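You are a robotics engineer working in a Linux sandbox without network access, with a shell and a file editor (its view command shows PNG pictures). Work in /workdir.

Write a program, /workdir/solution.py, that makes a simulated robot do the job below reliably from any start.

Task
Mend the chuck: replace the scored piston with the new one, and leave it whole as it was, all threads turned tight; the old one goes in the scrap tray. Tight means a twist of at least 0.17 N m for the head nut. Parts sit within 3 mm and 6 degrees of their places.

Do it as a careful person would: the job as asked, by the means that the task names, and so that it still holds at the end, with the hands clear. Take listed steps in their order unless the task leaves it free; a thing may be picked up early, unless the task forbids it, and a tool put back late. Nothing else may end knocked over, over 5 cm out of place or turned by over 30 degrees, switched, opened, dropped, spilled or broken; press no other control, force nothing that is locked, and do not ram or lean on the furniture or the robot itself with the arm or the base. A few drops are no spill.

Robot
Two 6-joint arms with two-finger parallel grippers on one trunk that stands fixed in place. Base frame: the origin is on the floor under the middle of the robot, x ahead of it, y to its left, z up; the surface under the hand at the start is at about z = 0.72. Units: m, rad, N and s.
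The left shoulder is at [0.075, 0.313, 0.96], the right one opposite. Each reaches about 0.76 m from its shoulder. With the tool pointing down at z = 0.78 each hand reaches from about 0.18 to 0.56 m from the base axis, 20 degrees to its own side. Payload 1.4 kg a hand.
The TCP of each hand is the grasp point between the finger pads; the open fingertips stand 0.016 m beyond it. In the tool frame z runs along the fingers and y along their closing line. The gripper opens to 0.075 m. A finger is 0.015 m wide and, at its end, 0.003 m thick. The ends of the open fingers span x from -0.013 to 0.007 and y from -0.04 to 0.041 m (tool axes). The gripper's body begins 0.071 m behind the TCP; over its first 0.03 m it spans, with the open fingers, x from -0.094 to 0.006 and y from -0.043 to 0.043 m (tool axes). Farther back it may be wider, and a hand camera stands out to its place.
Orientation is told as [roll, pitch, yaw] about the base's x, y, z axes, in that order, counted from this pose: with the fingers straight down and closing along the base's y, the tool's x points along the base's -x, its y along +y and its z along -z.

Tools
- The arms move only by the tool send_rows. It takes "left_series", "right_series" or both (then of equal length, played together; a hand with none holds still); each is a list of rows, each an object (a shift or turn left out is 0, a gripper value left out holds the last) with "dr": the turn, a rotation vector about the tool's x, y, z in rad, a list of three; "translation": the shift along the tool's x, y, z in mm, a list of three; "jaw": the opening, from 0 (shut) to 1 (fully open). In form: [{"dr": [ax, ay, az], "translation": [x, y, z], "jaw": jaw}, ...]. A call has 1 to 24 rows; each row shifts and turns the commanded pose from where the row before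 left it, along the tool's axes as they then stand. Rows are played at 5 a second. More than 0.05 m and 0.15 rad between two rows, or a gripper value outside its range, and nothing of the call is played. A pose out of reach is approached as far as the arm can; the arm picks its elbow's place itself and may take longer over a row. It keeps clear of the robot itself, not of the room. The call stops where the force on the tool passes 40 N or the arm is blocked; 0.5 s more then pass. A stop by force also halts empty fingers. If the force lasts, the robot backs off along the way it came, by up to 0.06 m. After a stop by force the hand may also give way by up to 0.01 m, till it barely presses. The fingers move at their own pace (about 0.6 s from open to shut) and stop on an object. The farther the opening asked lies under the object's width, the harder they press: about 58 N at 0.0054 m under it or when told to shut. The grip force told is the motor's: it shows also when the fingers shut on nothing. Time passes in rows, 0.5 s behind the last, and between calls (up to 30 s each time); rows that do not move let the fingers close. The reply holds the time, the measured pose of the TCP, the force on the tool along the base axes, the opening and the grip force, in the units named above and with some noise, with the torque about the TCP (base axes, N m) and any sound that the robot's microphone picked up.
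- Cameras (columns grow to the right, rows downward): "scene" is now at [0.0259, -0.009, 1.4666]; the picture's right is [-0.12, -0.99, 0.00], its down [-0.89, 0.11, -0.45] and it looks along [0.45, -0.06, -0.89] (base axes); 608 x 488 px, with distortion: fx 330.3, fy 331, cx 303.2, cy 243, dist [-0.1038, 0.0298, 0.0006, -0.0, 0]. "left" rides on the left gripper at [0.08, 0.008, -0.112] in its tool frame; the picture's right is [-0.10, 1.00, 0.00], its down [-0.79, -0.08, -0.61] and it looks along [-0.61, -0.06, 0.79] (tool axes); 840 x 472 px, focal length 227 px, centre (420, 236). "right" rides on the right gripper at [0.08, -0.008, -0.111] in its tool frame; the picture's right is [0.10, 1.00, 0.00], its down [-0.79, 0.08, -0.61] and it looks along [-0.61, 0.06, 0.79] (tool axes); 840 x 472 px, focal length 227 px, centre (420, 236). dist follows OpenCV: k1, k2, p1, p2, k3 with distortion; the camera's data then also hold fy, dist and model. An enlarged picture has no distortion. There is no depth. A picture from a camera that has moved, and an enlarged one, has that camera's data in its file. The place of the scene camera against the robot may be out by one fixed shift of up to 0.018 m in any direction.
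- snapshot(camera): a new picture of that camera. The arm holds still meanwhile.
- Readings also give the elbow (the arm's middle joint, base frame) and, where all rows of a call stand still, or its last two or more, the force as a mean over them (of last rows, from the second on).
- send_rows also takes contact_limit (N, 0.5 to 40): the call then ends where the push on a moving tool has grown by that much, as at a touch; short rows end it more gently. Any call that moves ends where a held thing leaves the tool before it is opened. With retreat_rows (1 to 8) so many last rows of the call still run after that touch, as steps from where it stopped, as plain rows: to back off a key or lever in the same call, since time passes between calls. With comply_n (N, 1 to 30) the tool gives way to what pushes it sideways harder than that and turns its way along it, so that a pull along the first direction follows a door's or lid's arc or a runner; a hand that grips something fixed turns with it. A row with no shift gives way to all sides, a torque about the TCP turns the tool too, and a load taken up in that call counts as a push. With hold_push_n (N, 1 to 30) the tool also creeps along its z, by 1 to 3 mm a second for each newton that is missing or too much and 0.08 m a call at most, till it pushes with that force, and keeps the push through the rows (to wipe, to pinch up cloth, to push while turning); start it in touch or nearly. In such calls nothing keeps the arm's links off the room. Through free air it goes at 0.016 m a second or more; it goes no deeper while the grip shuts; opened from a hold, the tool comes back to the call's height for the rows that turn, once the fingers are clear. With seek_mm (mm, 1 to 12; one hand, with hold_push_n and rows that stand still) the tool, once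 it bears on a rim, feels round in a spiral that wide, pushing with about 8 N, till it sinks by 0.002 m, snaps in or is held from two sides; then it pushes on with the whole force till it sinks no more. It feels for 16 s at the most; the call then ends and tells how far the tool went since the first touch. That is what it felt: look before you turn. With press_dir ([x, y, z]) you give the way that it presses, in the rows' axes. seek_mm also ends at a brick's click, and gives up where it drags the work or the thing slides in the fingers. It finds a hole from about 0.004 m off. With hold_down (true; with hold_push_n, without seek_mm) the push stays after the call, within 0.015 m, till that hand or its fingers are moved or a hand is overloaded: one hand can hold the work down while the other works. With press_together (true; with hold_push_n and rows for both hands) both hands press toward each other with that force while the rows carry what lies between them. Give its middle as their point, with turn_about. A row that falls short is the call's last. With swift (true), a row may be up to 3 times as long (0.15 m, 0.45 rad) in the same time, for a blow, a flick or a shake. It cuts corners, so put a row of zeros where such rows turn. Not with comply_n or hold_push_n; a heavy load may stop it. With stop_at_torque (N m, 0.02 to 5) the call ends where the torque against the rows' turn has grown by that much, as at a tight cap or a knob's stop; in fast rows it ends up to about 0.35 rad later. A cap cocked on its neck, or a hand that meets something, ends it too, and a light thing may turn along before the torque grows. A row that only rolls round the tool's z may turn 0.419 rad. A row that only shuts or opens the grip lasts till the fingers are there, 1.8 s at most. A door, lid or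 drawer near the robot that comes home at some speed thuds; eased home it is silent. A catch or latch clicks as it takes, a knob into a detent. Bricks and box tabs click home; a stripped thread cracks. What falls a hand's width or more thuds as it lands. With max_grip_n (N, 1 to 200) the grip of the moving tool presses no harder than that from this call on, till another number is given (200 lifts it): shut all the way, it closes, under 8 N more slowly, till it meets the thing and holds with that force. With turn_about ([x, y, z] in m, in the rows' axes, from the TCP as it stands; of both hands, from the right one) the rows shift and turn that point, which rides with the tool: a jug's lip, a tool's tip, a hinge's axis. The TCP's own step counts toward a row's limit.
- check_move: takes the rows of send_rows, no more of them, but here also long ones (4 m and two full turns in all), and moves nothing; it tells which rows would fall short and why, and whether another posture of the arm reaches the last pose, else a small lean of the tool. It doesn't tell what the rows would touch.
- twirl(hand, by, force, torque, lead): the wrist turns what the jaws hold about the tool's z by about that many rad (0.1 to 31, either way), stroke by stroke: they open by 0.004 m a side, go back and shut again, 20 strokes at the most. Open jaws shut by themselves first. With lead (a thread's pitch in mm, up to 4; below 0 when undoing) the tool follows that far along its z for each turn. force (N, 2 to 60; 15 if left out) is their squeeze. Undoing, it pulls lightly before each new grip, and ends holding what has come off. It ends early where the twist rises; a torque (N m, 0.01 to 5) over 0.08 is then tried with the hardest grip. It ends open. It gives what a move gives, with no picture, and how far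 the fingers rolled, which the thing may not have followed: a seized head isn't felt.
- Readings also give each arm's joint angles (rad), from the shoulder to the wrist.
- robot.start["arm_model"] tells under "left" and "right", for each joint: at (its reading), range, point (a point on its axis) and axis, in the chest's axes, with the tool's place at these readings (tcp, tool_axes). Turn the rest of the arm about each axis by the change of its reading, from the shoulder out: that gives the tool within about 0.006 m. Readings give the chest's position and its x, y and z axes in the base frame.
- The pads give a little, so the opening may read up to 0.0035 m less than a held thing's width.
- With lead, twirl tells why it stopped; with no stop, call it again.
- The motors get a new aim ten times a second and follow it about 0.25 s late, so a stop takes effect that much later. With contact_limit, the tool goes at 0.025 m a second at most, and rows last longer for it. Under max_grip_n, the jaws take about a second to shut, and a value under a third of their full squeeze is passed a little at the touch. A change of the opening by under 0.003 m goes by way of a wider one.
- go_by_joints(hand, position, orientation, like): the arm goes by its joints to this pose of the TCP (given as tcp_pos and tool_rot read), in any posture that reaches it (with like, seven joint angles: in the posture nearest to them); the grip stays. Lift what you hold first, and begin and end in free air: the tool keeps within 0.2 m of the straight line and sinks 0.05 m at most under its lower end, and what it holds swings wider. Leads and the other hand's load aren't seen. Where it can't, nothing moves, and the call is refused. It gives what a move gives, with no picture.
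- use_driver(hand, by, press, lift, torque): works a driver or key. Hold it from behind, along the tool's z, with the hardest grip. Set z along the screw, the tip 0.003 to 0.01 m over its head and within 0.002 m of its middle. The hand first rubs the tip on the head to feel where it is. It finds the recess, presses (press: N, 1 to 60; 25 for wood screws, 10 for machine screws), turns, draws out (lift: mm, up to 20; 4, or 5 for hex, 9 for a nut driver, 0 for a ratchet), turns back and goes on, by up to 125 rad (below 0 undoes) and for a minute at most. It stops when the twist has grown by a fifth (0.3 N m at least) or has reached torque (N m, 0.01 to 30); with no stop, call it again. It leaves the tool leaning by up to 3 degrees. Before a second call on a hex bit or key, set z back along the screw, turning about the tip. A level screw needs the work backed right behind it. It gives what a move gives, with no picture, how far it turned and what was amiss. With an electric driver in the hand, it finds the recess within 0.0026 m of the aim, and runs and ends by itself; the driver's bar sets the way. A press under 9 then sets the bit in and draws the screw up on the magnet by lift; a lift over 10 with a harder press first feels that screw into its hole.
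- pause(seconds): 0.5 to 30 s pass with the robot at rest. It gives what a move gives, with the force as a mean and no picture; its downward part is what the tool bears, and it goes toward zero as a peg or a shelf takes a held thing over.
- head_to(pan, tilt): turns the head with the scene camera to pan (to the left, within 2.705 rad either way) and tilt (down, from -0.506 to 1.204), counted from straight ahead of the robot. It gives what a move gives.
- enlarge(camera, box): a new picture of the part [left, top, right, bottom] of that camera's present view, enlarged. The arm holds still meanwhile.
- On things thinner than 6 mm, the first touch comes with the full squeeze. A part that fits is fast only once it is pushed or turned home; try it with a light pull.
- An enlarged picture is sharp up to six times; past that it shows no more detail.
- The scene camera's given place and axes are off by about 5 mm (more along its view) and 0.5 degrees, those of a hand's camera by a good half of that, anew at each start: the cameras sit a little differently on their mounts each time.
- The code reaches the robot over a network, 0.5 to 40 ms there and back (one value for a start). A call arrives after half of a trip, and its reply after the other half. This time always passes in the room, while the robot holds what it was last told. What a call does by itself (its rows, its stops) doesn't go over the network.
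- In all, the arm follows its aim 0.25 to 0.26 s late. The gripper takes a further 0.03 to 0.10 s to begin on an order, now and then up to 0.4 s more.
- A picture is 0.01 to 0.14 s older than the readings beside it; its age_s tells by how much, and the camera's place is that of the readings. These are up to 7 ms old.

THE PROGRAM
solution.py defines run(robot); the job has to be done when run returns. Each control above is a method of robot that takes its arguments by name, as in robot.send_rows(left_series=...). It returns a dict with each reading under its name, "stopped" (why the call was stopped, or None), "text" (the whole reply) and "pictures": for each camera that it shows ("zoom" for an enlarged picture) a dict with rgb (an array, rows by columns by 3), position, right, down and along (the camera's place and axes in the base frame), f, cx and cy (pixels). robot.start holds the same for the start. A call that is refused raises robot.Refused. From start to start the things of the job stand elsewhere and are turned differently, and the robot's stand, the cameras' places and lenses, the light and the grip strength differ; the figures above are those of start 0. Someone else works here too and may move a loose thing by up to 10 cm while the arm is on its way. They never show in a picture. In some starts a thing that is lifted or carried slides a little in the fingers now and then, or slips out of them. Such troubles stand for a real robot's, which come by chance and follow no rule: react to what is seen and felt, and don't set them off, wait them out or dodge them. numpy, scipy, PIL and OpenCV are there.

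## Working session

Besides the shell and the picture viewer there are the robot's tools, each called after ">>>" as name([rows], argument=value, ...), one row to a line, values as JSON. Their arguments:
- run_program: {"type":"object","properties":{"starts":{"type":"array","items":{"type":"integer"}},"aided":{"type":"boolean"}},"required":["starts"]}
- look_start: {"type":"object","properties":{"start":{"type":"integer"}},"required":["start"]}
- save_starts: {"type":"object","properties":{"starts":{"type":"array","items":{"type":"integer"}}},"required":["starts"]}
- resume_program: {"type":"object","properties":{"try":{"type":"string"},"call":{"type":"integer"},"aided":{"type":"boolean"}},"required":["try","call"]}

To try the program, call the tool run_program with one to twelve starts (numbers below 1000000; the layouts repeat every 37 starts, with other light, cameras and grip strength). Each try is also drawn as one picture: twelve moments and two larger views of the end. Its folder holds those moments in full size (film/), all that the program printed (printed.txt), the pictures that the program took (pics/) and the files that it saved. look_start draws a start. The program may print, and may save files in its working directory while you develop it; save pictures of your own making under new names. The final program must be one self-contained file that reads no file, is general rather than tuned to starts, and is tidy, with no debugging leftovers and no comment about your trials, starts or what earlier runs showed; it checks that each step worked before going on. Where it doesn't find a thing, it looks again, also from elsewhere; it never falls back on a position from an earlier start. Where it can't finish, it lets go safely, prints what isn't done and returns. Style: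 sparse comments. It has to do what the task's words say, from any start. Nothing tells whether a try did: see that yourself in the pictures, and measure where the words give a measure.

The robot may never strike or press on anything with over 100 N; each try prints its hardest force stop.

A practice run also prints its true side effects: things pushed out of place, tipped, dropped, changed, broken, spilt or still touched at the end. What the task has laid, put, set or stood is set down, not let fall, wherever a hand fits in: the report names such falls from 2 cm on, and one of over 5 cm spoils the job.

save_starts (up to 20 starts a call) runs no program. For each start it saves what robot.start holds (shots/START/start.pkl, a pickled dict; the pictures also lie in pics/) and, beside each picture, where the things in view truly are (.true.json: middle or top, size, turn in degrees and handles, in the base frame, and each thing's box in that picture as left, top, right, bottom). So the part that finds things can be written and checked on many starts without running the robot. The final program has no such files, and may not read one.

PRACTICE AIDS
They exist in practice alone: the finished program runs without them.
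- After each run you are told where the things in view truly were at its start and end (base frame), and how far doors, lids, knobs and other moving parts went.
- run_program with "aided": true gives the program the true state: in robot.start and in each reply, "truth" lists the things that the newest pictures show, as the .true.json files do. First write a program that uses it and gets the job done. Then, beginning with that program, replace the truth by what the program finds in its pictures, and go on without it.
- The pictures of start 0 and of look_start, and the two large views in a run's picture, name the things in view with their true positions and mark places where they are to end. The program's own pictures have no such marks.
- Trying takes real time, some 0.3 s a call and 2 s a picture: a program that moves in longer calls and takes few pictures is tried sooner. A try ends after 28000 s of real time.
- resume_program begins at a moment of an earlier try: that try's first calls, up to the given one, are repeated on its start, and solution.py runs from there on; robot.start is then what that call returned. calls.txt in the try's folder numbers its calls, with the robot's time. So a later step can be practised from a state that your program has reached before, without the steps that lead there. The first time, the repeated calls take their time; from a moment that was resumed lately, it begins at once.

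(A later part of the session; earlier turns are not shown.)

```bash
cd /workdir && wc -l src/*.py && cat mk.sh && cat src/h_run.py && cat exp/e10.py && cat exp/log.py
```

```text
  106 src/a_geom.py
   78 src/b2_parts.py
  280 src/b_vision.py
   52 src/c_kin.py
  248 src/d_arm.py
   98 src/e_scene.py
  360 src/f_bench.py
  671 src/g_job.py
   10 src/h_run.py
 1903 total
#!/bin/bash
S="src/a_geom.py src/b_vision.py src/b2_parts.py src/c_kin.py src/d_arm.py src/e_scene.py src/f_bench.py src/g_job.py src/h_run.py"
if [ "$1" = final ]; then for f in $S; do grep -v '#D$' $f; [ $f = src/h_run.py ] || { echo; echo; }; done > solution.py
else for f in $S exp/log.py "$@"; do cat $f; echo; echo; done > solution.py; fi
python3 -m py_compile solution.py
def run(robot):
    repair = Repair(robot)
    steps = repair.steps()
    for k, (name, *step) in enumerate(steps):
        print('STEP', k, name, 'call', len(robot.log), 'cpu %.0f' % time.process_time()); k and keep(repair, 's%d' % (k - 1))  #D
        if not repair.persist(*step):
            print('Not done:', '; '.join(left[0] for left in steps[k:]))
            repair.persist(repair.let_go)
            return
        print('Done:', name)
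def exp(robot): whole(robot)
import pickle, time, os, sys, types
np.set_printoptions(precision=2,suppress=True,linewidth=200,legacy='1.25')
U=np.array([1,1,1,DEG,DEG,DEG])
START=int(os.getcwd().split('start')[-1]) if '_start' in os.getcwd() else -1
class Spy:
    def __init__(s,robot): s.r=robot; s.start=robot.start; s.Refused=robot.Refused; s.log=[]; s.truth=robot.start.get('truth')
    def __getattr__(s,name):
        def f(**k):
            r=getattr(s.r,name)(**k); s.last=r; s.truth=r.get('truth')
            s.log.append((len(s.log)+1,name,k,{a:b for a,b in r.items() if a!='pictures'}))
            extra=[l for l in r['text'].split('\n') if l and not l.startswith(('left_','right_','t:','chest','head pan','left joints','right joints','taken')) and 'times; it has' not in l]
            if (extra and name not in('enlarge','snapshot')) or r['stopped']: print('   #',len(s.log),name,r.get('t'),extra)
            return r
        return f
def show(a,tag=''):
    print(len(a.robot.log),tag,'T',a.T[:3,3].round(1),'aim-read',(gap(a.aim,a.read)/U).round(1),'F',a.force,'M',a.moment,'w %.1f %.0f'%(a.width,a.squeeze))
def truth(robot,*names):
    print('   TRUTH',[(t['name'],t.get('centre'),t.get('yaw'),t.get('tilt')) for t in robot.truth or [] if any(n in t['name'] for n in names)])
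whole=run
def run(robot):
    s=Spy(robot); old=sys.stdout; sys.stdout=open('out.txt','w',buffering=1); pickle.dump(robot.start,open('start.pkl','wb'))
    try: exp(s); sys.stdout.flush(); print("DONE",[l.strip() for l in open("out.txt") if l.startswith(("Trouble","Not done"))],file=old)
    except Exception as e:
        import traceback; print('CRASH',traceback.format_exc()); print('CRASH',repr(e),file=old)
    finally: pickle.dump(s.log,open('log.pkl','wb')); sys.stdout=old
def _mod():
    m=types.ModuleType('sol'); sys.modules['sol']=m
    for k,v in list(globals().items()):
        if isinstance(v,type) and v.__module__ in('<run_path>','sol','__main__'): v.__module__='sol'; setattr(m,k,v)
def keep(a,name,*more):
    _mod(); r=a.robot
    class P(pickle.Pickler):
        def persistent_id(s,o): return 'robot' if o is r else None
    with open(name+'.pkl','wb') as f: P(f).dump((len(r.log),a,more))
def again(robot,path):
    _mod()
    class P(pickle.Unpickler):
        def persistent_load(s,o): return robot
    n,a,more=P(open('/workdir/runs/'+path+'.pkl','rb')).load(); robot.log=[None]*n
    return (a,*more)
def bias(j,seat,attempt): return seat
def mishap(j,arm,path): pass
```

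```bash
cd /workdir && cat src/g_job.py | head -520
```

```text
# ---------------------------------------------------------------- moving things about

def grip_of(part, lean, yaw=0.0):
    """The part's pose in the axes of a tool that holds it."""
    return inv(hand(UP * part.grip, yaw, lean))


class Hands(Bench):
    """Picks, carries and sets down parts, clear of everything else."""
    STAND = np.array([180.0, 915.0])

    def other(self, arm):
        return self.arms[arm is self.arms[0]]

    def holder(self, part):
        return next((arm for arm in self.arms if arm.part is part), None)

    def clash(self, points, things):
        """How far these points would reach into the margin round a thing, the robot's stand or unknown ground."""
        depths = [thing.depth_of(points).max() + 8 for thing in things]
        depths.append((self.STAND - points[:, ::2]).min(1).max())
        depths.append(np.minimum(lookup(self.blocked, points), TABLE + 280 - points[:, 2]).max())
        return max(0.0, *depths)

    def above(self, arm, T, rise):
        """The pose that much higher, or as high as the arm reaches."""
        return next((raised(T, h) for h in np.arange(rise, 0, -6) if arm.room(raised(T, h)) > DEG), T)

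    def travel(self, arm, goal, jaw=None):
        """Go up, across and down to a pose, no higher than the things in the way ask for."""
        load = apply(arm.part.in_hand, arm.part.hull[::3]) if arm.part else np.zeros((0, 3))
        shape = np.vstack([HAND + SPREAD * max(arm.width, jaw or 0), load])
        things, pace, best = self.things(arm.part), 13 if arm.part else 30, None
        short = norm(gap(goal, arm.T)[:2]) < 20
        for level in TABLE + np.array([0] * int(short) + [60, 90, 120, 132, 150, 180, 230, 280]):
            ends = [self.above(arm, T, level - apply(T, shape)[:, 2].min()) for T in (arm.T, goal)]
            up, down = arm.line([ends[0]], 20), arm.line([goal], 15, start=ends[1])
            across = arm.arc(up[-1], down[0], pace)
            swept = [apply(arm.true_pose(q), shape) for q in np.linspace(across[0], across[-1], len(across) * pace // 13)]
            depth = sum(max(self.clash(points, things), TABLE + 14 - points[:, 2].min()) for points in swept)
            if best is None or depth < best[0] - 5:
                best = depth, up + across[1:] + down[1:]
            if best[0] < 5:
                break
        print('  travel', arm.side, goal[:3, 3].round(), 'level', level, 'clash', round(best[0]), len(best[1]))  #D
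        arm.parked = False
        mishap(self, arm, eased(best[1]))  #D
        arm.steer(eased(best[1]), jaw=jaw)
        arm.settle(goal, 10)

    def park(self, arm):
        if not arm.parked:
            rest = hand(arm.chain.points[0] * (0, 1.07, 0) + (270, 0, TABLE + 340), 0, 25 * DEG)
            up = arm.line([self.above(arm, arm.T, TABLE + 190 - arm.T[2, 3])], 25)
            arm.steer(eased(up + arm.arc(up[-1], arm.joints_for(rest))[1:]))
            arm.parked = True

    def park_both(self):
        for arm in self.arms:
            self.park(arm)

    def view_of(self, arm, place, height, turn, lean):
        bearing = arm.bearing(place)
        for back in range(20, 400, 20):
            tip = np.r_[place[:2] - back * np.array([np.cos(bearing), np.sin(bearing)]), TABLE + height]
            tip[0] = max(tip[0], self.STAND[0] + 80)
            view = hand(tip, bearing + turn * DEG * min(1, 60 / back), (lean + min(back / 10, 20)) * DEG)
            if arm.room(view) > 6 * DEG:
                return view
        raise Trouble(f'the {arm.side} hand gets no view of its work')

    def wake(self, arm):
        """Clear the way for an arm and, the first time, find where its camera and its hand truly are."""
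        self.park(self.other(arm))
        if arm.sighted:
            return
        reach = norm(GRID - arm.chain.points[0][:2])
        plain = inset(self.bare & ~self.shadow(self.things(), 0)) * (reach < 470) * (GRID[..., 0] > 350)
        for at in peaks(plain, 80, 4):
            yaw = arm.bearing(np.r_[at, 0])
            self.travel(arm, hand((*(at - 70 * np.array([np.cos(yaw), np.sin(yaw)])), TABLE + 150), yaw))
            if arm.find_mount():
                break
        fixes = 0
        for view in ((175, 0, 10), (150, 45, 0), (150, -45, 0), (140, 0, 32), (140, 80, 10), (160, -20, 20)):
            self.travel(arm, self.view_of(arm, self.chuck.T[:3, 3], *view))
            fixes += self.fix(arm)
        if fixes < 3:
            raise Trouble(f"the {arm.side} hand's camera does not find the chuck")
        arm.sighted = True

    def strain(self, arm, tool, rise):
        """A cost for how near the joints come to their ends at a pose and that much above it."""
        room = arm.room(raised(tool, rise), tool) / DEG
        return max(0, 8 - room) ** 2 / 6 if room > 1 else np.inf

    def stance(self, arm, part, T, in_hand):
        """What it costs to hold a part at this pose, and for a round part that stands the turn of that pose which costs least."""
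        on_chuck = self.chuck.covers(T[:3, 3])
        top = max(apply(t.T, t.corners())[:, 2].max() for t in self.stack() if t is not part)
        rise = top + 10 - T[2, 3] if on_chuck else 45
        things = self.things(part, *(self.stack() if on_chuck else ()))
        beside = [thing for thing in things if not thing.covers(T[:3, 3])]
        bearing, best = arm.bearing(T[:3, 3]), (np.inf, None)
        yaws = sorted(range(-100, 101, 20), key=abs) if part.round and tilt_of(T) < 3 * DEG else []
        for turned in [upright(T[:3, 3], bearing + yaw * DEG) for yaw in yaws] or [T]:
            tool = turned @ inv(in_hand)
            cost = abs(wrap(heading(tool) - bearing))
            if cost < best[0]:
                cost += self.clash(apply(tool, HAND + SPREAD * (part.span + 16)), beside) / 2
            if cost < best[0]:
                cost += self.strain(arm, tool, rise) if scrapes(tool, part.span + 16, things) < 5 else np.inf
            if cost < best[0]:
                best = cost, turned
        return best

    def plan(self, arm, part, *poses, leans=None):
        """The cost of the best grip with which an arm gets a part to all of these poses, and that grip."""
        best = (np.inf, None)
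        for k, lean in enumerate(leans or part.leans):
            for yaw in (0,) if part.round else (0, np.pi):
                if k < best[0]:
                    grip = grip_of(part, lean, yaw)
                    best = cheapest([best, (k + sum(self.stance(arm, part, T, grip)[0] for T in poses), grip)])
        return best

    def tool_at(self, arm, part, T, in_hand):
        """The pose of a tool that holds a part at this place."""
        T = None if in_hand is None else self.stance(arm, part, T, in_hand)[1]
        if T is None:
            raise Trouble(f'the {arm.side} hand cannot hold the {part.name} there')
        return T @ inv(in_hand)

    def free_spot(self, part, near, arms, cost):
        """The pose on bare table, close to a point and to these arms, that suits a cost best."""
        free = self.bare.copy()
        for thing in self.things(part) + [place for owner, place in self.kept.items() if owner is not part]:
            free &= thing.depth_of(np.dstack([GRID, np.full(free.shape, thing.T[2, 3] + 1)])) < 0
        room, edge = inset(free), inset(self.bare)
        reach = np.max([norm(GRID - arm.chain.points[0][:2]) for arm in arms], 0)
        outline = np.array([(x, y, 0) for x in np.linspace(part.low[0], part.high[0], 5) for y in (part.low[1], 0, part.high[1])])
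        spots = []
        for at in GRID[::4, ::4][((room > 35) & (reach < 600))[::4, ::4]]:
            for turn in turns(1 if part.round else 8, 2 * np.pi):
                T = upright((*at, TABLE), yaw_of(self.chuck.T)) @ turn
                clear = lookup(room, apply(T, outline)).min()
                if clear > 22:
                    risk = max(0, 40 - clear) / 8 + max(0, (130 if part.round else 80) - lookup(edge, apply(T, outline)).min()) / 20
                    spots.append((norm(at - near[:2]) / 40 + risk + max(0, lookup(reach, at) - (440 if part.round else 400)) / 15, T))
        best = (np.inf, None)
        for base, T in sorted(spots, key=lambda spot: spot[0]):
            if base + 1.5 < best[0]:
                best = cheapest([best, (base + cost(T), T)])
        if best[1] is None:
            raise Trouble(f'there is no free place for the {part.name}')
        print('  spot', part.name, apply(inv(self.chuck.T), best[1][:3, 3]), round(best[0], 1))  #D
        return best[1]

    def clamp(self, arm, part, force=200):
        arm.jaws(0, max_grip_n=force)
        if not part.fills(arm):
            show(arm, 'MISSED')  #D
            raise part.lost('is not between the fingers')

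    def hold(self, arm, part, in_hand):
        arm.part, part.seated, part.in_hand = part, False, in_hand.copy()
        part.in_hand[1, 3] -= apply(in_hand, UP * part.waist)[1]
        if part.round:
            part.in_hand = part.in_hand @ upright((0, 0, 0), np.arctan2(-in_hand[1, 0], in_hand[1, 1]))

    def release(self, arm):
        self.things()
        part, arm.part = arm.part, None
        arm.go(arm.T)
        arm.jaws(part.span + 14)

    def pick(self, arm, part, grip):
        """Take a loose part from where it stands."""
        self.wake(arm)
        hover = part.high[2] - part.grip + 18
        for _ in range(4):
            tool = self.tool_at(arm, part, part.T, grip)
            self.travel(arm, raised(tool, hover), jaw=part.width + 20)
            self.fix(arm)
            if not (self.see(arm, part, 20) or self.see(arm, part, 110)):
                raise part.lost('is not where it was')
            if norm(gap(part.T, tool @ grip)[:2]) < 6:
                break
        if part.round:
            part.T = upright(part.T[:3, 3], yaw_of(tool @ grip))
        tool = part.T @ inv(grip)
        arm.settle(raised(tool, hover - 12), 1.5)
        arm.settle(raised(tool, max(0, 4 - part.grip)), 0.8, pace=6)
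        if part.grip < 4:
            arm.go(raised(tool, -2), pace=2)
        self.clamp(arm, part)
        self.hold(arm, part, inv(arm.T) @ part.T)
        arm.go(raised(arm.T, 20), pace=6)
        self.see_held(arm)

    def set_down(self, arm, T):
        """Lower the held part until the table or a tray bears it, and let go."""
        part = arm.part
        self.travel(arm, raised(self.tool_at(arm, part, T, part.in_hand), 20))
        self.see_held(arm)
        self.fix(arm)
        tool = (upright(T[:3, 3], yaw_of(part.T)) if part.round and tilt_of(T) < 3 * DEG else T) @ inv(part.in_hand)
        arm.settle(raised(tool, 10), 2, tries=2)
        for depth in range(5, 26, 5):
            arm.go(raised(tool, -depth), pace=3)
            show(arm, 'put %.1f' % (arm.T[2, 3] - tool[2, 3]))  #D
            if arm.T[2, 3] > tool[2, 3] - depth + 3:
                break
        if arm.T[2, 3] > tool[2, 3] + 10:
            self.bare &= norm(GRID - T[:2, 3]) > 20
            raise Trouble(f'something is in the way of the {part.name}')
        self.release(arm)
        arm.go(backed(arm.T, part.high[2] - part.grip + 18), pace=8)

    def put(self, arm, T):
        part = arm.part
        self.set_down(arm, T)
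        part.stands_at(upright(self.floor_at(part.T[:3, 3]), part.yaw))
        if not self.see(arm, part, 15):
            raise part.lost('does not stand where it was put')

    def bring(self, part, goal, arms, leans=None):
        """Get a part into the fingers of one of these arms, with a grip that suits its goal; by way of the table if need be."""
        def to_goal(arm, *poses):
            return self.plan(arm, part, *poses, goal, leans=leans)

        taker = min(arms, key=lambda arm: to_goal(arm)[0])
        giver, limit = self.holder(part), to_goal(taker)[0] + 5
        if giver in arms and self.stance(giver, part, goal, part.in_hand)[0] < limit:
            return giver
        if not giver:
            giver = min(self.arms, key=lambda arm: self.plan(arm, part, part.T)[0])
            cost, grip, arm = cheapest((*to_goal(arm, part.T), arm) for arm in arms)
            print('BRING', part.name, cost, limit, arm.side)  #D
            if cost < limit + self.plan(giver, part, part.T)[0]:
                self.pick(arm, part, grip)
                return arm
            self.pick(giver, part, self.plan(giver, part, part.T)[1])
        between_us = (giver.chain.points[0] + taker.chain.points[0]) / 2 + (280, 0, 0)
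        self.put(giver, self.free_spot(part, between_us, (giver, taker),
                                       lambda T: self.stance(giver, part, T, part.in_hand)[0] + to_goal(taker, T)[0] - limit + 5))
        self.pick(taker, part, to_goal(taker, part.T)[1])
        return taker


# ---------------------------------------------------------------- parts gone astray

class Rescue(Hands):
    """Finds a part that has fallen or been moved, and stands it where it can be picked as usual."""

    def search(self, part):
        """Look from close by where the part was last seen and round the chuck, then all over the table."""
        arm = min(self.arms, key=lambda arm: norm(arm.chain.points[0] - part.last) + 200 * arm.parked)
        step, views, best = 32 if part.round else 56, [], NO_MATCH
        chuck = self.chuck.T[:3, 3]
        for arm, middle, turn in ((arm, part.last, 0), (arm, part.last, 60), (self.arm, chuck, -80), (self.arm, chuck, 80)):
            self.wake(arm)
            self.travel(arm, self.view_of(arm, middle, 140, turn, 0), jaw=OPEN)
            self.fix(arm)
            if self.chuck.covers(part.last, 60) and self.see_on_chuck(arm, part):
                return
            shot = arm.look([(*middle[:2] + 140 * np.array(sign), TABLE + 10) for sign in SIGNS])
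            if shot:
                views.append((shot, self.places_in(shot, middle, step)))
                best = better(best, self.loosened(shot, part, self.match(shot, part, views[-1][1], part.rests(), 0.8 * step)))
            if best.merit > 0.58:
                break
        if best.merit < 0.5:
            self.park_both()
            best = better(best, self.find_part(part, part.rests()))
        for shot, places in views:
            if best.merit < 0.5:
                fit = self.match(shot, part, places, part.rests(propped=True), 0.8 * step, stiffness(15, 8))
                best = better(best, self.loosened(shot, part, fit))
        if best.merit < 0.42:
            raise Trouble(f'the {part.name} is not in sight')
        part.T = best.T

    def best_hold(self, part, T, holds, arms):
        """The cost of the best of these holds on a part at this pose, with the arm, the grip and its width."""
        things, best = self.things(part), (np.inf, None, None, None)
        rise = TABLE + 125 - T[2, 3] if self.chuck.covers(T[:3, 3], 40) else 45
        for base, in_hand, span in holds:
            if base >= best[0]:
                break
            tool = T @ inv(in_hand)
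            scrape = max(scrapes(backed(tool, away), span + 13, things) for away in (0, 15))
            for arm in arms if scrape < 4 else ():
                cost = base + 1.5 * scrape + (3 if arm.parked else norm(gap(tool, arm.T)[3:]) / 2)
                cost += self.clash(apply(tool, HAND + SPREAD * span), ()) / 4
                if cost < best[0]:
                    best = cheapest([best, (cost + self.strain(arm, tool, rise), arm, in_hand, span)])
        return best

    def check_lying(self, arm, part):
        """Measure anew how a part lies, unless something hides it from this hand."""
        shot = arm.look(apply(part.T, part.corners(24)))
        if shot and len(Outline(shot, part.solids, part.T, self.bodies(part)).points) > 45:
            fit = self.match(shot, part, [part.T[:3, 3]], [pose(axes=part.T[:3, :3])], 16, stiffness((30, 30, 1.5), (1, 1, 20)))
            fit = self.loosened(shot, part, fit)
            if fit.merit < 0.4:
                raise part.lost('does not lie as it seemed to')
            part.T = fit.T

    def grab(self, part):
        """Take up a part however it lies."""
        for attempt in range(5):
            cost, arm, in_hand, span = self.best_hold(part, part.T, part.holds(part.T), self.arms)
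            if not arm:
                raise part.lost('lies where no hand gets hold of it')
            tool = part.T @ inv(in_hand)
            print('GRAB', part.name, 'cost %.1f' % cost, arm.side, span, 'z axis', tool[:3, 2], 'y axis', tool[:3, 1], 'lay', part.best_lay(in_hand, span)[0])  #D
            hover = backed(tool, 35)
            if scrapes(hover, span + 35, self.things(part)):
                hover = self.above(arm, hover, TABLE + 135 - hover[2, 3])
            if attempt and norm(gap(hover, arm.T)[:2]) < 15 and norm(gap(hover, arm.T)[3:]) < 0.4:
                break
            self.wake(arm)
            self.travel(arm, hover, jaw=span + 13)
            self.fix(arm)
            self.check_lying(arm, part)
        else:
            raise part.lost('does not lie still')
        arm.jaws(span + 13)
        for goal, within in ((hover, 1.5), (backed(tool, 35), 2), (backed(tool, 14), 1)):
            arm.settle(goal, within)
        arm.settle(tool, 1.5, tries=3, pace=4)
        part.span = span
        self.clamp(arm, part)
        self.hold(arm, part, inv(arm.T) @ part.T)
        rise = TABLE + 115 - apply(part.T, part.hull)[:, 2].min() if self.clash(apply(part.T, part.hull), [self.chuck]) else 0
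        arm.go(self.above(arm, arm.T, max(rise, 20)), pace=5)
        self.see_held(arm)

    def lay_down(self, arm):
        """Set the held part on a free place, as nearly standing as the grip allows and so that it can be taken again."""
        part = arm.part
        lay = part.best_lay(part.in_hand, part.span)[1]
        if lay is None:
            raise Trouble(f'the {part.name} cannot be set down from this grip')
        holds = part.holds(lay)

        def best_turn(spot):
            return cheapest(self.stance(arm, part, spot @ turn @ lay, part.in_hand) for turn in turns(12, 2 * np.pi))

        def cost(spot):
            now, T = best_turn(spot)
            return now if T is None else now + self.best_hold(part, T, holds, [arm])[0]

        print('LAY', part.name, part.best_lay(part.in_hand, part.span)[0], 'cpu %.0f' % time.process_time())  #D
        self.set_down(arm, best_turn(self.free_spot(part, arm.T[:3, 3], [arm], cost))[1])
        part.forget()

    def is_handy(self, part):
        """Whether a loose part stands where a hand can pick it as usual."""
        place = part.T[:3, 3]
        if tilt_of(part.T) > 3 * DEG or abs(place[2] - self.floor_at(place)[2]) > 6 or self.chuck.covers(place, part.high[1] + 8):
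            return False
        part.stands_at(upright(self.floor_at(place), yaw_of(part.T)))
        part.span = part.width
        return any(self.plan(arm, part, part.T)[0] < 20 for arm in self.arms)

    def locate(self, part):
        """See to it that a part is on the chuck, in the usual grip, or stands handy."""
        for _ in range(6):
            if part.astray and self.holder(part):
                self.lay_down(self.holder(part))
            if part.T is None:
                self.search(part)
                print('FOUND', len(self.robot.log), part.name, apply(part.T, part.middle), tilt_of(part.T) / DEG); truth(self.robot, part.name.split()[-1])  #D
            part.astray = not (part.seated or self.holder(part) or self.is_handy(part))
            if not part.astray:
                part.span = part.width
                return
            self.grab(part)
        raise Trouble(f'the {part.name} does not come to stand')

    def locate_scrap(self):
        if self.scrap.T is None:
            self.park_both()
            if not self.find_tray(self.scrap, self.surveys()):
                raise Trouble('the scrap tray is not in sight')


# ---------------------------------------------------------------- the repair

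class Repair(Rescue):
    PITCH, THREAD = 1.0, 6.1 * 2 * np.pi
    # Well over the 0.17 N m asked for, as the joints' friction shows in the reading.
    TWIST = 0.42

    def lift_off(self, part):
        """Draw a part up off the chuck."""
        arm = self.arm
        grip = self.plan(arm, part, part.T)[1]
        tool, rise = self.tool_at(arm, part, part.T, grip), TABLE + self.chuck.high[2] + 9 - part.T[2, 3]
        self.travel(arm, raised(tool, rise - part.grip), jaw=part.width + 14)
        self.fix(arm)
        arm.settle(raised(tool, rise - part.grip - 5), 1.5)
        arm.settle(raised(tool, 5), 1.5)
        self.fix(arm)
        arm.settle(raised(tool, -1.0 * (part is self.gasket)), 0.7)
        self.clamp(arm, part)
        in_hand, top = inv(arm.T) @ tool @ grip, raised(arm.T, rise)
        arm.go(top, pace=4)
        arm.settle(top, 5)
        self.hold(arm, part, in_hand)
        self.see_held(arm)

    def aside(self, part, cost):
        middle = self.chuck.T[:3, 3]
        return self.free_spot(part, middle + 0.12 * (self.arm.chain.points[0] - middle), [self.arm], cost)

    def keep_place(self, part):
        """Keep a place on the table free for a large part, before the small ones take the room."""
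        grip, place = self.plan(self.arm, part, part.T)[1], Thing(part.name, part.solids)
        place.T = self.aside(part, lambda T: self.stance(self.arm, part, T, grip)[0])
        self.kept[part] = place

    def height(self, seat):
        """How far the held part is above its seat."""
        return (self.arm.T @ self.arm.part.in_hand)[2, 3] - seat[2, 3]

    def line_up(self, seat, attempt):
        """The tool's pose for seating the held part, which is brought just over where it engages; later attempts feel round that place."""
        arm, part = self.arm, self.arm.part
        if attempt == 0:
            self.travel(arm, raised(seat, part.entry + 14) @ inv(part.in_hand))
            self.see_held(arm)
        arm.settle(raised(seat, part.entry + 5) @ inv(part.in_hand), 1.2)
        self.see_held(arm)
        self.fix(arm)
        seat = pose(0.7 * np.sqrt(max(0, attempt - 1)) * np.array([np.cos(2.4 * attempt), np.sin(2.4 * attempt), 0])) @ seat
        seat = bias(self, seat, attempt)  #D
        arm.settle(raised(seat, part.entry + 2) @ inv(part.in_hand), 0.45)
        print('  lined up', len(self.robot.log), gap(arm.T @ part.in_hand, seat) / U)  #D
        return seat @ inv(part.in_hand)

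    def feel_round(self, tool):
        """Circle ever wider while the part bears lightly on the rim."""
        self.arm.go(*[pose(k / 4 * np.array([np.cos(0.8 * k), np.sin(0.8 * k), 0])) @ tool for k in range(1, 24)], tool)

    def insert(self, part):
        """Lower the held part on to the chuck and press it home."""
        arm = self.arm
        seat = self.tool_at(arm, part, self.seat_of(part), part.in_hand) @ part.in_hand
        for attempt in range(10):
            tool = self.line_up(seat, attempt)
            arm.go(raised(tool, part.entry - 9), pace=2)
            show(arm, 'entered %.1f' % (self.height(seat) - part.entry))  #D
            if self.height(seat) > part.entry - 5:
                self.feel_round(raised(tool, part.entry - 8))
                show(arm, 'felt %.1f' % (self.height(seat) - part.entry))  #D
            if self.height(seat) > part.entry - 4:
                continue
            arm.go(raised(tool, -2), pace=4)
            arm.go(arm.T, arm.T, arm.T, push=5)
            show(arm, 'pressed %.1f' % self.height(seat))  #D
            if self.height(seat) < 1.8:
                break
        else:
            raise Trouble(f'the {part.name} does not go on to its seat')
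        self.release(arm)
        part.T, part.seated = self.seat_of(part), True
        arm.go(raised(arm.T, self.chuck.high[2] + 10 - part.seat[2] - part.grip), pace=8)

    def sweep(self, nut):
        """The lean of the hand, and its first and last yaw, for the longest stroke round a stud."""
        stud, best = self.seat_of(nut)[:3, 3], (0.5, None)
        for lean in nut.leans:
            first = None
            for yaw in self.arm.bearing(stud) + np.radians(range(-126, 127, 6)):
                if self.arm.room(hand(stud + UP * 32, yaw, lean), hand(stud + UP * 8, yaw, lean)) < 5.5 * DEG:
                    first = None
                    continue
                first = yaw if first is None else first
                if yaw - first - 1.5 * lean > best[0]:
                    best = yaw - first - 1.5 * lean, (lean, first, yaw)
        if best[1] is None:
            raise Trouble('a stud is out of reach')
        print('SWEEP', np.degrees(best[1]))  #D
        return best[1]

    def turn(self, start, stud, angle, heights, **options):
        """Swing the hand from a pose round the stud, rising by these heights on the way."""
        t = np.linspace(0, 1, int(abs(angle) / 0.37) + 2)[1:]
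        rise = np.interp(t, np.linspace(0, 1, len(heights)), heights)
        poses = [upright(stud + UP * h, angle * k) @ pose(-stud) @ start for k, h in zip(t, rise)]
        self.arm.go(*poses, spin=0.41, swift=True, **options)

    def take_hold(self, nut, yaw, lean, force=200, look=False):
        """Shut the fingers on a nut that is on its stud, with the hand at this yaw."""
        arm, stud = self.arm, self.seat_of(nut)[:3, 3]
        tool = hand(stud + UP * 11, yaw, lean)
        if norm(apply(arm.T, UP * TIP) - stud) < 25:
            arm.jaws(44, max_grip_n=200)
            now = arm.bearing(stud) + wrap(heading(arm.T) - arm.bearing(stud))
            self.turn(hand(stud + UP * 11, now, lean), stud, yaw - now, (7, 7, 7, 7, 0))
        else:
            self.travel(arm, raised(tool, 21), jaw=44)
            look = True
        if look:
            self.fix(arm)
        arm.settle(tool, 1.0)
        self.clamp(arm, nut, force)
        return tool

    def unscrew(self, nut):
        """Undo a nut under a light pull, stroke by stroke, until it comes off in the fingers."""
        arm, stud = self.arm, self.seat_of(nut)[:3, 3]
        lean, first, last = self.sweep(nut)
        for _ in np.arange(0, 2 * self.THREAD, last - first):
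            tool = self.take_hold(nut, first, lean)
            level, in_hand = arm.T[2, 3], inv(arm.T) @ upright(stud + UP * 6, first)
            self.turn(tool, stud, last - first, (0, 10, 10, 10))
```

```bash
cd /workdir && sed -n 520,680p src/g_job.py; cat src/e_scene.py src/b2_parts.py
```

```text
            self.turn(tool, stud, last - first, (0, 10, 10, 10))
            print('  undone %.2f rise %.1f' % (_ / 2 / np.pi, arm.T[2, 3] - level))  #D
            if arm.T[2, 3] - level > 4:
                arm.go(hand(stud + UP * 30, last, lean))
            if arm.T[2, 3] - level > 12:
                self.hold(arm, nut, in_hand)
                self.see_held(arm)
                return
        raise Trouble('a nut does not come off')

    def start_thread(self, nut):
        """Put a nut on its stud and turn it until it stands a pull."""
        arm, stud = self.arm, self.seat_of(nut)[:3, 3]
        lean, first, last = self.sweep(nut)
        self.bring(nut, self.seat_of(nut), [arm], [lean])
        seat = upright(stud, last)
        for attempt in range(10):
            tool = self.line_up(seat, attempt)
            arm.go(raised(tool, nut.entry - 5), pace=2)
            arm.go(arm.T, arm.T, push=4)
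            show(arm, 'on stud %.1f' % self.height(seat))  #D
            self.turn(raised(tool, self.height(seat)), stud, first - last, (0, -1), push=4)
            level = self.height(seat)
            show(arm, 'started %.1f' % level)  #D
            arm.go(raised(arm.T, 9), pace=3)
            show(arm, 'pulled %.1f' % (self.height(seat) - level)); truth(self.robot, 'nut')  #D
            if self.height(seat) - level < 4:
                self.release(arm)
                nut.T, nut.seated = raised(seat, 3), True
                return
            self.turn(arm.T, stud, last - first, (3, 3))
        raise Trouble('a nut does not catch its thread')

    def twist(self, stud, drag):
        """Turn a gripped nut on by small steps; tells the twist that it bore, beyond the wrist's own drag."""
        arm, twists, most = self.arm, [0.0], 0.0
        while most < self.TWIST and len(twists) <= (32 if most > 0.08 else 10):
            arm.play([upright(stud, -2 * DEG) @ pose(-stud) @ arm.aim], rest=2)
            twists.append(arm.moment[2] - drag)
            most = max(most, np.median(twists[-3:]))
        print('  TWIST', len(self.robot.log), round(drag, 2), np.round(twists, 2), gap(arm.aim, arm.read)[5] / DEG)  #D
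        arm.go(arm.T)
        return most

    def tighten(self, nut):
        """Run a nut down in a grip that slips once it is snug, then twist it tight in the hardest grip."""
        arm, stud = self.arm, self.seat_of(nut)[:3, 3]
        lean, first, last = self.sweep(nut)
        drags = []
        for turned in np.arange(2 * (last - first), 2 * self.THREAD, last - first):
            self.turn(self.take_hold(nut, last, lean, 12), stud, first - last, (0, 0))
            drags.append(arm.moment[2])
            if turned > self.THREAD + 1:
                nut.T = self.seat_of(nut)
                self.take_hold(nut, (first + last) / 2 + 0.5, lean, look=True)
                if self.twist(stud, np.clip(np.median(drags), 0.1, 0.15)) > 0.75 * self.TWIST:
                    arm.jaws(44)
                    arm.go(raised(arm.T, 20))
                    return
        raise Trouble('a nut does not come tight')

    def look_round(self):
        self.park_both()
        self.find_chuck()
        self.arm = min(self.arms, key=lambda arm: norm(arm.chain.points[0] - self.chuck.T[:3, 3]))
        self.find_tray(self.stock, [self.survey])
        self.locate_scrap()
        found = self.find_part(self.new, turns(1))
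        if found.merit < 0.47:
            raise Trouble('the new piston is not in sight')
        self.new.T = upright(self.floor_at(found.T[:3, 3]))
        self.map_table()
        self.keep_place(self.gasket)
        self.keep_place(self.head)

    def take_off(self, part):
        self.locate(part)
        if part.seated:
            self.wake(self.arm)
            (self.unscrew if part in self.nuts else self.lift_off)(part)
        if self.holder(part):
            self.put(self.arm, self.aside(part, lambda T: self.stance(self.arm, part, T, part.in_hand)[0]))
        self.kept.pop(part, None)

    def scrap_piston(self, part):
        self.locate_scrap()
        self.locate(part)
        if part.seated:
            self.wake(self.arm)
            self.lift_off(part)
        arm = self.bring(part, raised(self.scrap.T, 4), self.arms)
        self.travel(arm, raised(self.tool_at(arm, part, raised(self.scrap.T, 4), part.in_hand), 45))
        if not (self.see(arm, self.scrap, 24) or self.see(arm, self.scrap, 110)):
            raise self.scrap.lost('is not where it was')
        self.put(arm, raised(self.scrap.T, 4))

    def put_on(self, part):
        self.locate(part)
        if part in self.nuts:
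            if not part.seated:
                self.start_thread(part)
            self.tighten(part)
        else:
            if part.seated and not self.is_home(part):
                self.lift_off(part)
            if not part.seated:
                self.bring(part, self.seat_of(part), [self.arm])
                self.insert(part)
        self.fix(self.arm)
        if not (self.see_on_chuck(self.arm, part) and self.is_home(part)):
            raise part.lost('does not sit in its place')

    def regroup(self):
        """After a step has failed, ease the hands, note what they have lost and open the empty ones."""
        self.things()
        for arm in self.arms:
            if not arm.parked:
                arm.play(between(arm.aim, arm.read, 10, 0.1), rest=3)
                if arm.part and not arm.part.fills(arm):
                    arm.part.lost('has slipped')
                    arm.part = None
                if not arm.part and arm.squeeze > 3:
                    arm.jaws(arm.width + 16, max_grip_n=200)

    def persist(self, step, *parts):
        """Try a step until it works; tells whether it did."""
        for attempt in range(7):
            try:
                if attempt or step == self.let_go:
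                    self.regroup()
                step(*parts)
                return True
            except (Trouble, self.robot.Refused) as trouble:
                print(f'Trouble: {trouble}.')
                print('TROUBLE', len(self.robot.log)); truth(self.robot, '')  #D
        return False

    def steps(self):
        return [('find the things', self.look_round),
                *[(f'take off the {part.name}', self.take_off, part) for part in (*self.nuts, self.head, self.bush, self.gasket)],
                ('scrap the scored piston', self.scrap_piston, self.old),
                *[(f'fit the {part.name}', self.put_on, part) for part in (self.new, self.gasket, self.bush, self.head, *self.nuts[::-1])],
                ('clear the hands', self.park_both)]

    def let_go(self):
        """Leave what is held on the chuck if it is engaged there, else on the table, and clear the hands."""
        for arm in self.arms:
            if arm.part and norm(gap(arm.part.T, self.seat_of(arm.part))[:3]) < arm.part.entry - 2:
                self.release(arm)
            elif arm.part:
                self.lay_down(arm)
        self.park_both()
# ---------------------------------------------------------------- the table from above

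CELL = 4.0
CORNER = np.array([0.0, -760.0])
GRID = CORNER + CELL * np.stack(np.mgrid[0:240, 0:380], -1)
ON_TABLE = stiffness((30, 30, 1.5), (0.2, 0.2, 20))
NO_MATCH = SimpleNamespace(merit=0.0, T=None)


def from_above(shot, image, height=0.0):
    points = np.dstack([GRID, np.full(GRID.shape[:2], TABLE + height)])
    pixels = shot.project(points)
    return (sample(image.astype(np.float32), pixels) > 0.5) & shot.shows(pixels, 1)


def lookup(chart, points):
    at = np.clip(np.round((np.asarray(points)[..., :2] - CORNER) / CELL).astype(int), 0, np.array(chart.shape) - 1)
    return chart[at[..., 0], at[..., 1]]


def share(chart, size):
    return cv2.blur(chart.astype(np.float32), (int(size / CELL) | 1,) * 2)


def inset(chart):
    """For each cell of a region, how far it lies from the region's edge."""
    return CELL * cv2.distanceTransform(chart.astype(np.uint8), cv2.DIST_L2, 5)


def largest(mask, weight=None):
    labels = cv2.connectedComponents(mask.astype(np.uint8), connectivity=4)[1]
    sizes = np.bincount(labels.ravel(), (mask if weight is None else mask * weight).ravel())
    return mask & (labels == sizes.argmax())


def peaks(chart, apart, count):
    chart = chart.copy()
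    for _ in range(count):
        at = GRID[np.unravel_index(chart.argmax(), chart.shape)]
        if chart.max() <= 0.02:
            return
        chart[norm(GRID - at) < apart] = 0
        yield at


class Survey:
    """What a wide shot tells of the table: where its top is bare, and where things of some colour stand."""

    def __init__(self, shot):
        self.shot, soft = shot, shot.soft(0.7)
        pixels = np.stack(np.meshgrid(*map(np.arange, shot.size)), -1)
        level = shot.on_level(pixels, TABLE)
        ahead = (level[..., 0] > 220) & (norm(level[..., :2] - (330, 0)) < 380) & (shot.rays(pixels)[..., 2] < 0)
        calm = norm(np.concatenate(np.gradient(soft * (1, 0.5, 0.5), axis=(0, 1)), -1)) < 0.022
        light = soft[..., 0] > np.median(soft[ahead, 0] if ahead.any() else 0) - 0.5
        bare = largest(calm & light, ahead)
        self.tone = soft - (np.median(soft[bare & ahead], 0) if np.any(bare & ahead) else 0)
        bare = largest(bare & (abs(self.tone[..., 1]) < 0.09) & (abs(self.tone[..., 2] - 0.05) < 0.15), ahead)
        self.bare = from_above(shot, cv2.dilate(bare.astype(np.uint8), np.ones((3, 3), np.uint8)))
        top = np.zeros(self.bare.shape, np.uint8)
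        if self.bare.any():
            cv2.fillConvexPoly(top, cv2.convexHull(np.argwhere(self.bare)[:, ::-1].astype(np.int32)), 1)
        self.top = top > 0

    def places(self, stuff):
        """Likely places, the best first, of the dark chuck or of a red or blue tray."""
        light, red, yellow = np.moveaxis(self.tone, -1, 0)
        mask, height = {'black': ((light < -0.5) & (abs(red) < 0.55) & (yellow > -0.8), 50),
                        'red': (red > 0.9, 15), 'blue': ((yellow < -0.8) & (red < -0.3), 6)}[stuff]
        found = from_above(self.shot, mask, height) & (inset(self.top) > height)
        return [np.r_[at, TABLE] for at in peaks(share(share(found, 90), 60) * share(self.bare, 220), 110, 4)]


def turns(count, period=np.pi):
    return [upright((0, 0, 0), period * k / count) for k in range(count)]


def hunt(shot, solids, places, rests, reach, others=(), prior=ON_TABLE, grain=1.5):
    """The best fit of a body that lies in one of these ways, within reach of one of these places."""
    found = []
    for place in places:
        scale = shot.f / max(apply(inv(shot.T), place)[2], 50.0)
        for rest in rests:
            T = pose(place) @ rest
            outline = Outline(shot, solids, T, others)
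            if len(outline.points) >= 25:
                shifts, scores = outline.scan(shot, reach * scale, max(2, int(grain * scale)))
                middle = apply(T, outline.points.mean(0))
                there = shot.on_level(shot.project(middle) + shifts[scores.argmax()], middle[2])
                found.append((scores.max(), pose(there - middle) @ T))
    found.sort(key=lambda item: -item[0])
    fits = [Fit([shot], solids, T, prior, others, slack=1.5 * grain) for _, T in found[:6]]
    fits = [Fit([shot], solids, fit.T, prior, others) for fit in fits]
    return max(fits, key=lambda fit: fit.merit, default=None)


def better(*fits):
    return max(fits, key=lambda fit: fit.merit)
# ---------------------------------------------------------------- the parts

# Colour of the top and of the side, and how much brightness and hue vary.
STUFF = {
    'table': ((205, 185, 145), (205, 185, 145), 0.25, 0.08),
    'black': ((40, 38, 33), (35, 33, 28), 0.3, 0.1),
    'body': ((155, 162, 120), (110, 113, 78), 0.25, 0.1),
    'label': ((165, 152, 127), (165, 152, 127), 0.2, 0.08),
    'gasket': ((110, 42, 34), (88, 35, 27), 0.25, 0.2),
    'head': ((80, 80, 64), (64, 59, 42), 0.25, 0.1),
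    'steel': ((185, 170, 146), (150, 132, 100), 0.4, 0.12),
    'mirror': ((160, 146, 128), (160, 142, 110), 0.6, 0.25),
    'rust': ((100, 72, 49), (86, 60, 39), 0.25, 0.12),
    'brass': ((175, 138, 80), (190, 148, 76), 0.42, 0.15),
    'ring': ((60, 75, 90), (60, 75, 90), 0.35, 0.4),
    'red': ((160, 52, 40), (130, 42, 33), 0.25, 0.3),
    'blue': ((78, 100, 126), (62, 78, 98), 0.25, 0.3),
    'hole': ((35, 30, 22), (35, 30, 22), 0.6, 0.2),
    'finger': ((55, 52, 47), (55, 52, 47), 0.3, 0.1),
}
STUFF_ROW = {name: k for k, name in enumerate(STUFF)}
LOOKS = np.array([[*tone(v[side]), v[2], v[3], v[3]] for v in STUFF.values() for side in (0, 1)], np.float32)
# The sides of bare metal take on the colour of what it stands on, more or less.
SHINE = np.array([side * (name in ('mirror', 'rust', 'brass')) for name in STUFF for side in (0, 1)])
TINTS = (LOOKS - LOOKS[0])[:, :3] * np.repeat([name in ('red', 'blue', 'gasket') for name in STUFF], 2)[:, None]
TINTS = np.c_[TINTS, 0.15 * abs(TINTS)]

TABLE = 720.0
STUDS = [(-45.0, 0.0), (45.0, 0.0)]
SIGNS = [(1, 1), (-1, 1), (-1, -1), (1, -1)]
BODY = [slab('black', 148.9, 78.4, 1.5, 0, 8.4), slab('body', 112.2, 44.5, 3, 8.4, 66),
        slab('label', 60.1, 0.2, 0, 21.6, 50, (0, -22.3)), hole(25.4, 66),
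        *[disc('steel', 9.1, 8.4, 11.7, (66.35 * a, 31.25 * b)) for a, b in SIGNS],
        *[disc('steel', 5.8, 92, 104.4, at, rims=(1,)) for at in STUDS]]
# The studs' shanks and the air fittings show no dependable edges, but a hand has to keep clear of them.
FITTINGS = [slab('black', 24, 36, 1, 8.4, 58, (-67, 0)), *[disc('steel', 6, 66, 104, at) for at in STUDS]]
GASKET = [slab('gasket', 116, 48, 3, 0.2, 4.9), hole(17.3, 4.9), *[hole(7.6, 4.9, at) for at in STUDS]]
JAW = np.array([(16.6, 0), (26.9, 0), (26.9, 12.8), (11.25, 12.8)])
HEAD = [slab('head', 112, 44, 3, 0, 26), hole(12, 26), *[hole(7.4, 26, at) for at in STUDS],
        *[Solid('black', (JAW * (a, b))[::a * b], 0, 26, 34) for a, b in SIGNS]]
NUT = [disc('mirror', 25, 8.5, 17.2, rims=(0,)), disc('mirror', 24.5, 17.2, 17.8, rims=(1,)),
       disc('mirror', 13, 0, 8.5, rims=(0,)), hole(6.7, 17.8), hole(6.7, 0)]
BUSH = [disc('brass', 26, 4.5, 15), disc('brass', 16, 0, 4.5, rims=(0,)), hole(11.2, 15), hole(11.2, 0)]


def piston(stuff, seals):
    return [disc(stuff, 23.9, 0.8, 16), disc(seals, 24.1, 3.2, 6.1), disc(seals, 24.1, 10.2, 13.1),
            disc(stuff, 10, 16, 42.5, rims=(0,)), disc(stuff, 7.6, 42.5, 44, rims=(1,))]


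def tray(stuff, length, width, height):
    walls = [slab(stuff, length - 20, 3.5, 0, 0, height, (0, s * (width / 2 - 1.75))) for s in (1, -1)]
    walls += [slab(stuff, 3.5, width - 20, 0, 0, height, (s * (length / 2 - 1.75), 0)) for s in (1, -1)]
    return [slab(stuff, length - 1, width - 1, 12, 0, 4, rims=()), *walls]


# The outline of a finger as its own hand's camera sees it, from the pad's far edge round the tip.
FINGER = np.array([(-30.7, 0.05, -21.2), (-24.7, 0.05, -9.7), (-17.6, 0.05, 1.6), (-11.3, 0.05, 9.1), (-4.2, 0.05, 16.4),
                   (7.5, 0.05, 15.25), (6.17, 0.6, 15.38), (6.17, 2.0, 15.38), (6.18, 2.94, 13.87), (6.27, 4.82, 3.32),
                   (6.37, 6.92, -8.75), (6.4, 7.83, -12.77), (6.5, 12.84, -24.84), (6.6, 17.82, -36.91),
                   (6.67, 21.2, -44.95), (6.72, 23.03, -50.99)])
FINGER_SAMPLES = (5, 5, 5, 5, 5, 0, 5, 0, 10, 10, 3, 10, 10, 6, 4)
TIP = 16.0


class FingerOutline(Outline):
    def __init__(self, shot, corners, T, others=()):
        spans = list(zip(corners[:-1], corners[1:], FINGER_SAMPLES))
        points = np.array([a + (b - a) * (k + 0.5) / n for a, b, n in spans for k in range(n)]) + (0, shot.width / 2, 0)
        along = np.array([(b - a) / norm(b - a) for a, b, n in spans for _ in range(n)])
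        points, along = np.vstack([points, points * (1, -1, 1)]), np.vstack([along, along * (-1, 1, -1)])
        pixels = shot.project(apply(T, points))
        tangent = shot.project(apply(T, points + 0.1 * along)) - pixels
        keep = shot.shows(pixels)
        self.points, self.pixels = points[keep], pixels[keep]
        self.normal = (tangent[:, ::-1] * (1, -1) / norm(tangent)[:, None])[keep]
        step = LOOKS[0, :3] - LOOKS[2 * STUFF_ROW['finger'], :3]
        self.step, self.spread = np.tile(step, (keep.sum(), 1)), np.tile((0.6, 0.4, 0.4), (keep.sum(), 1))
```

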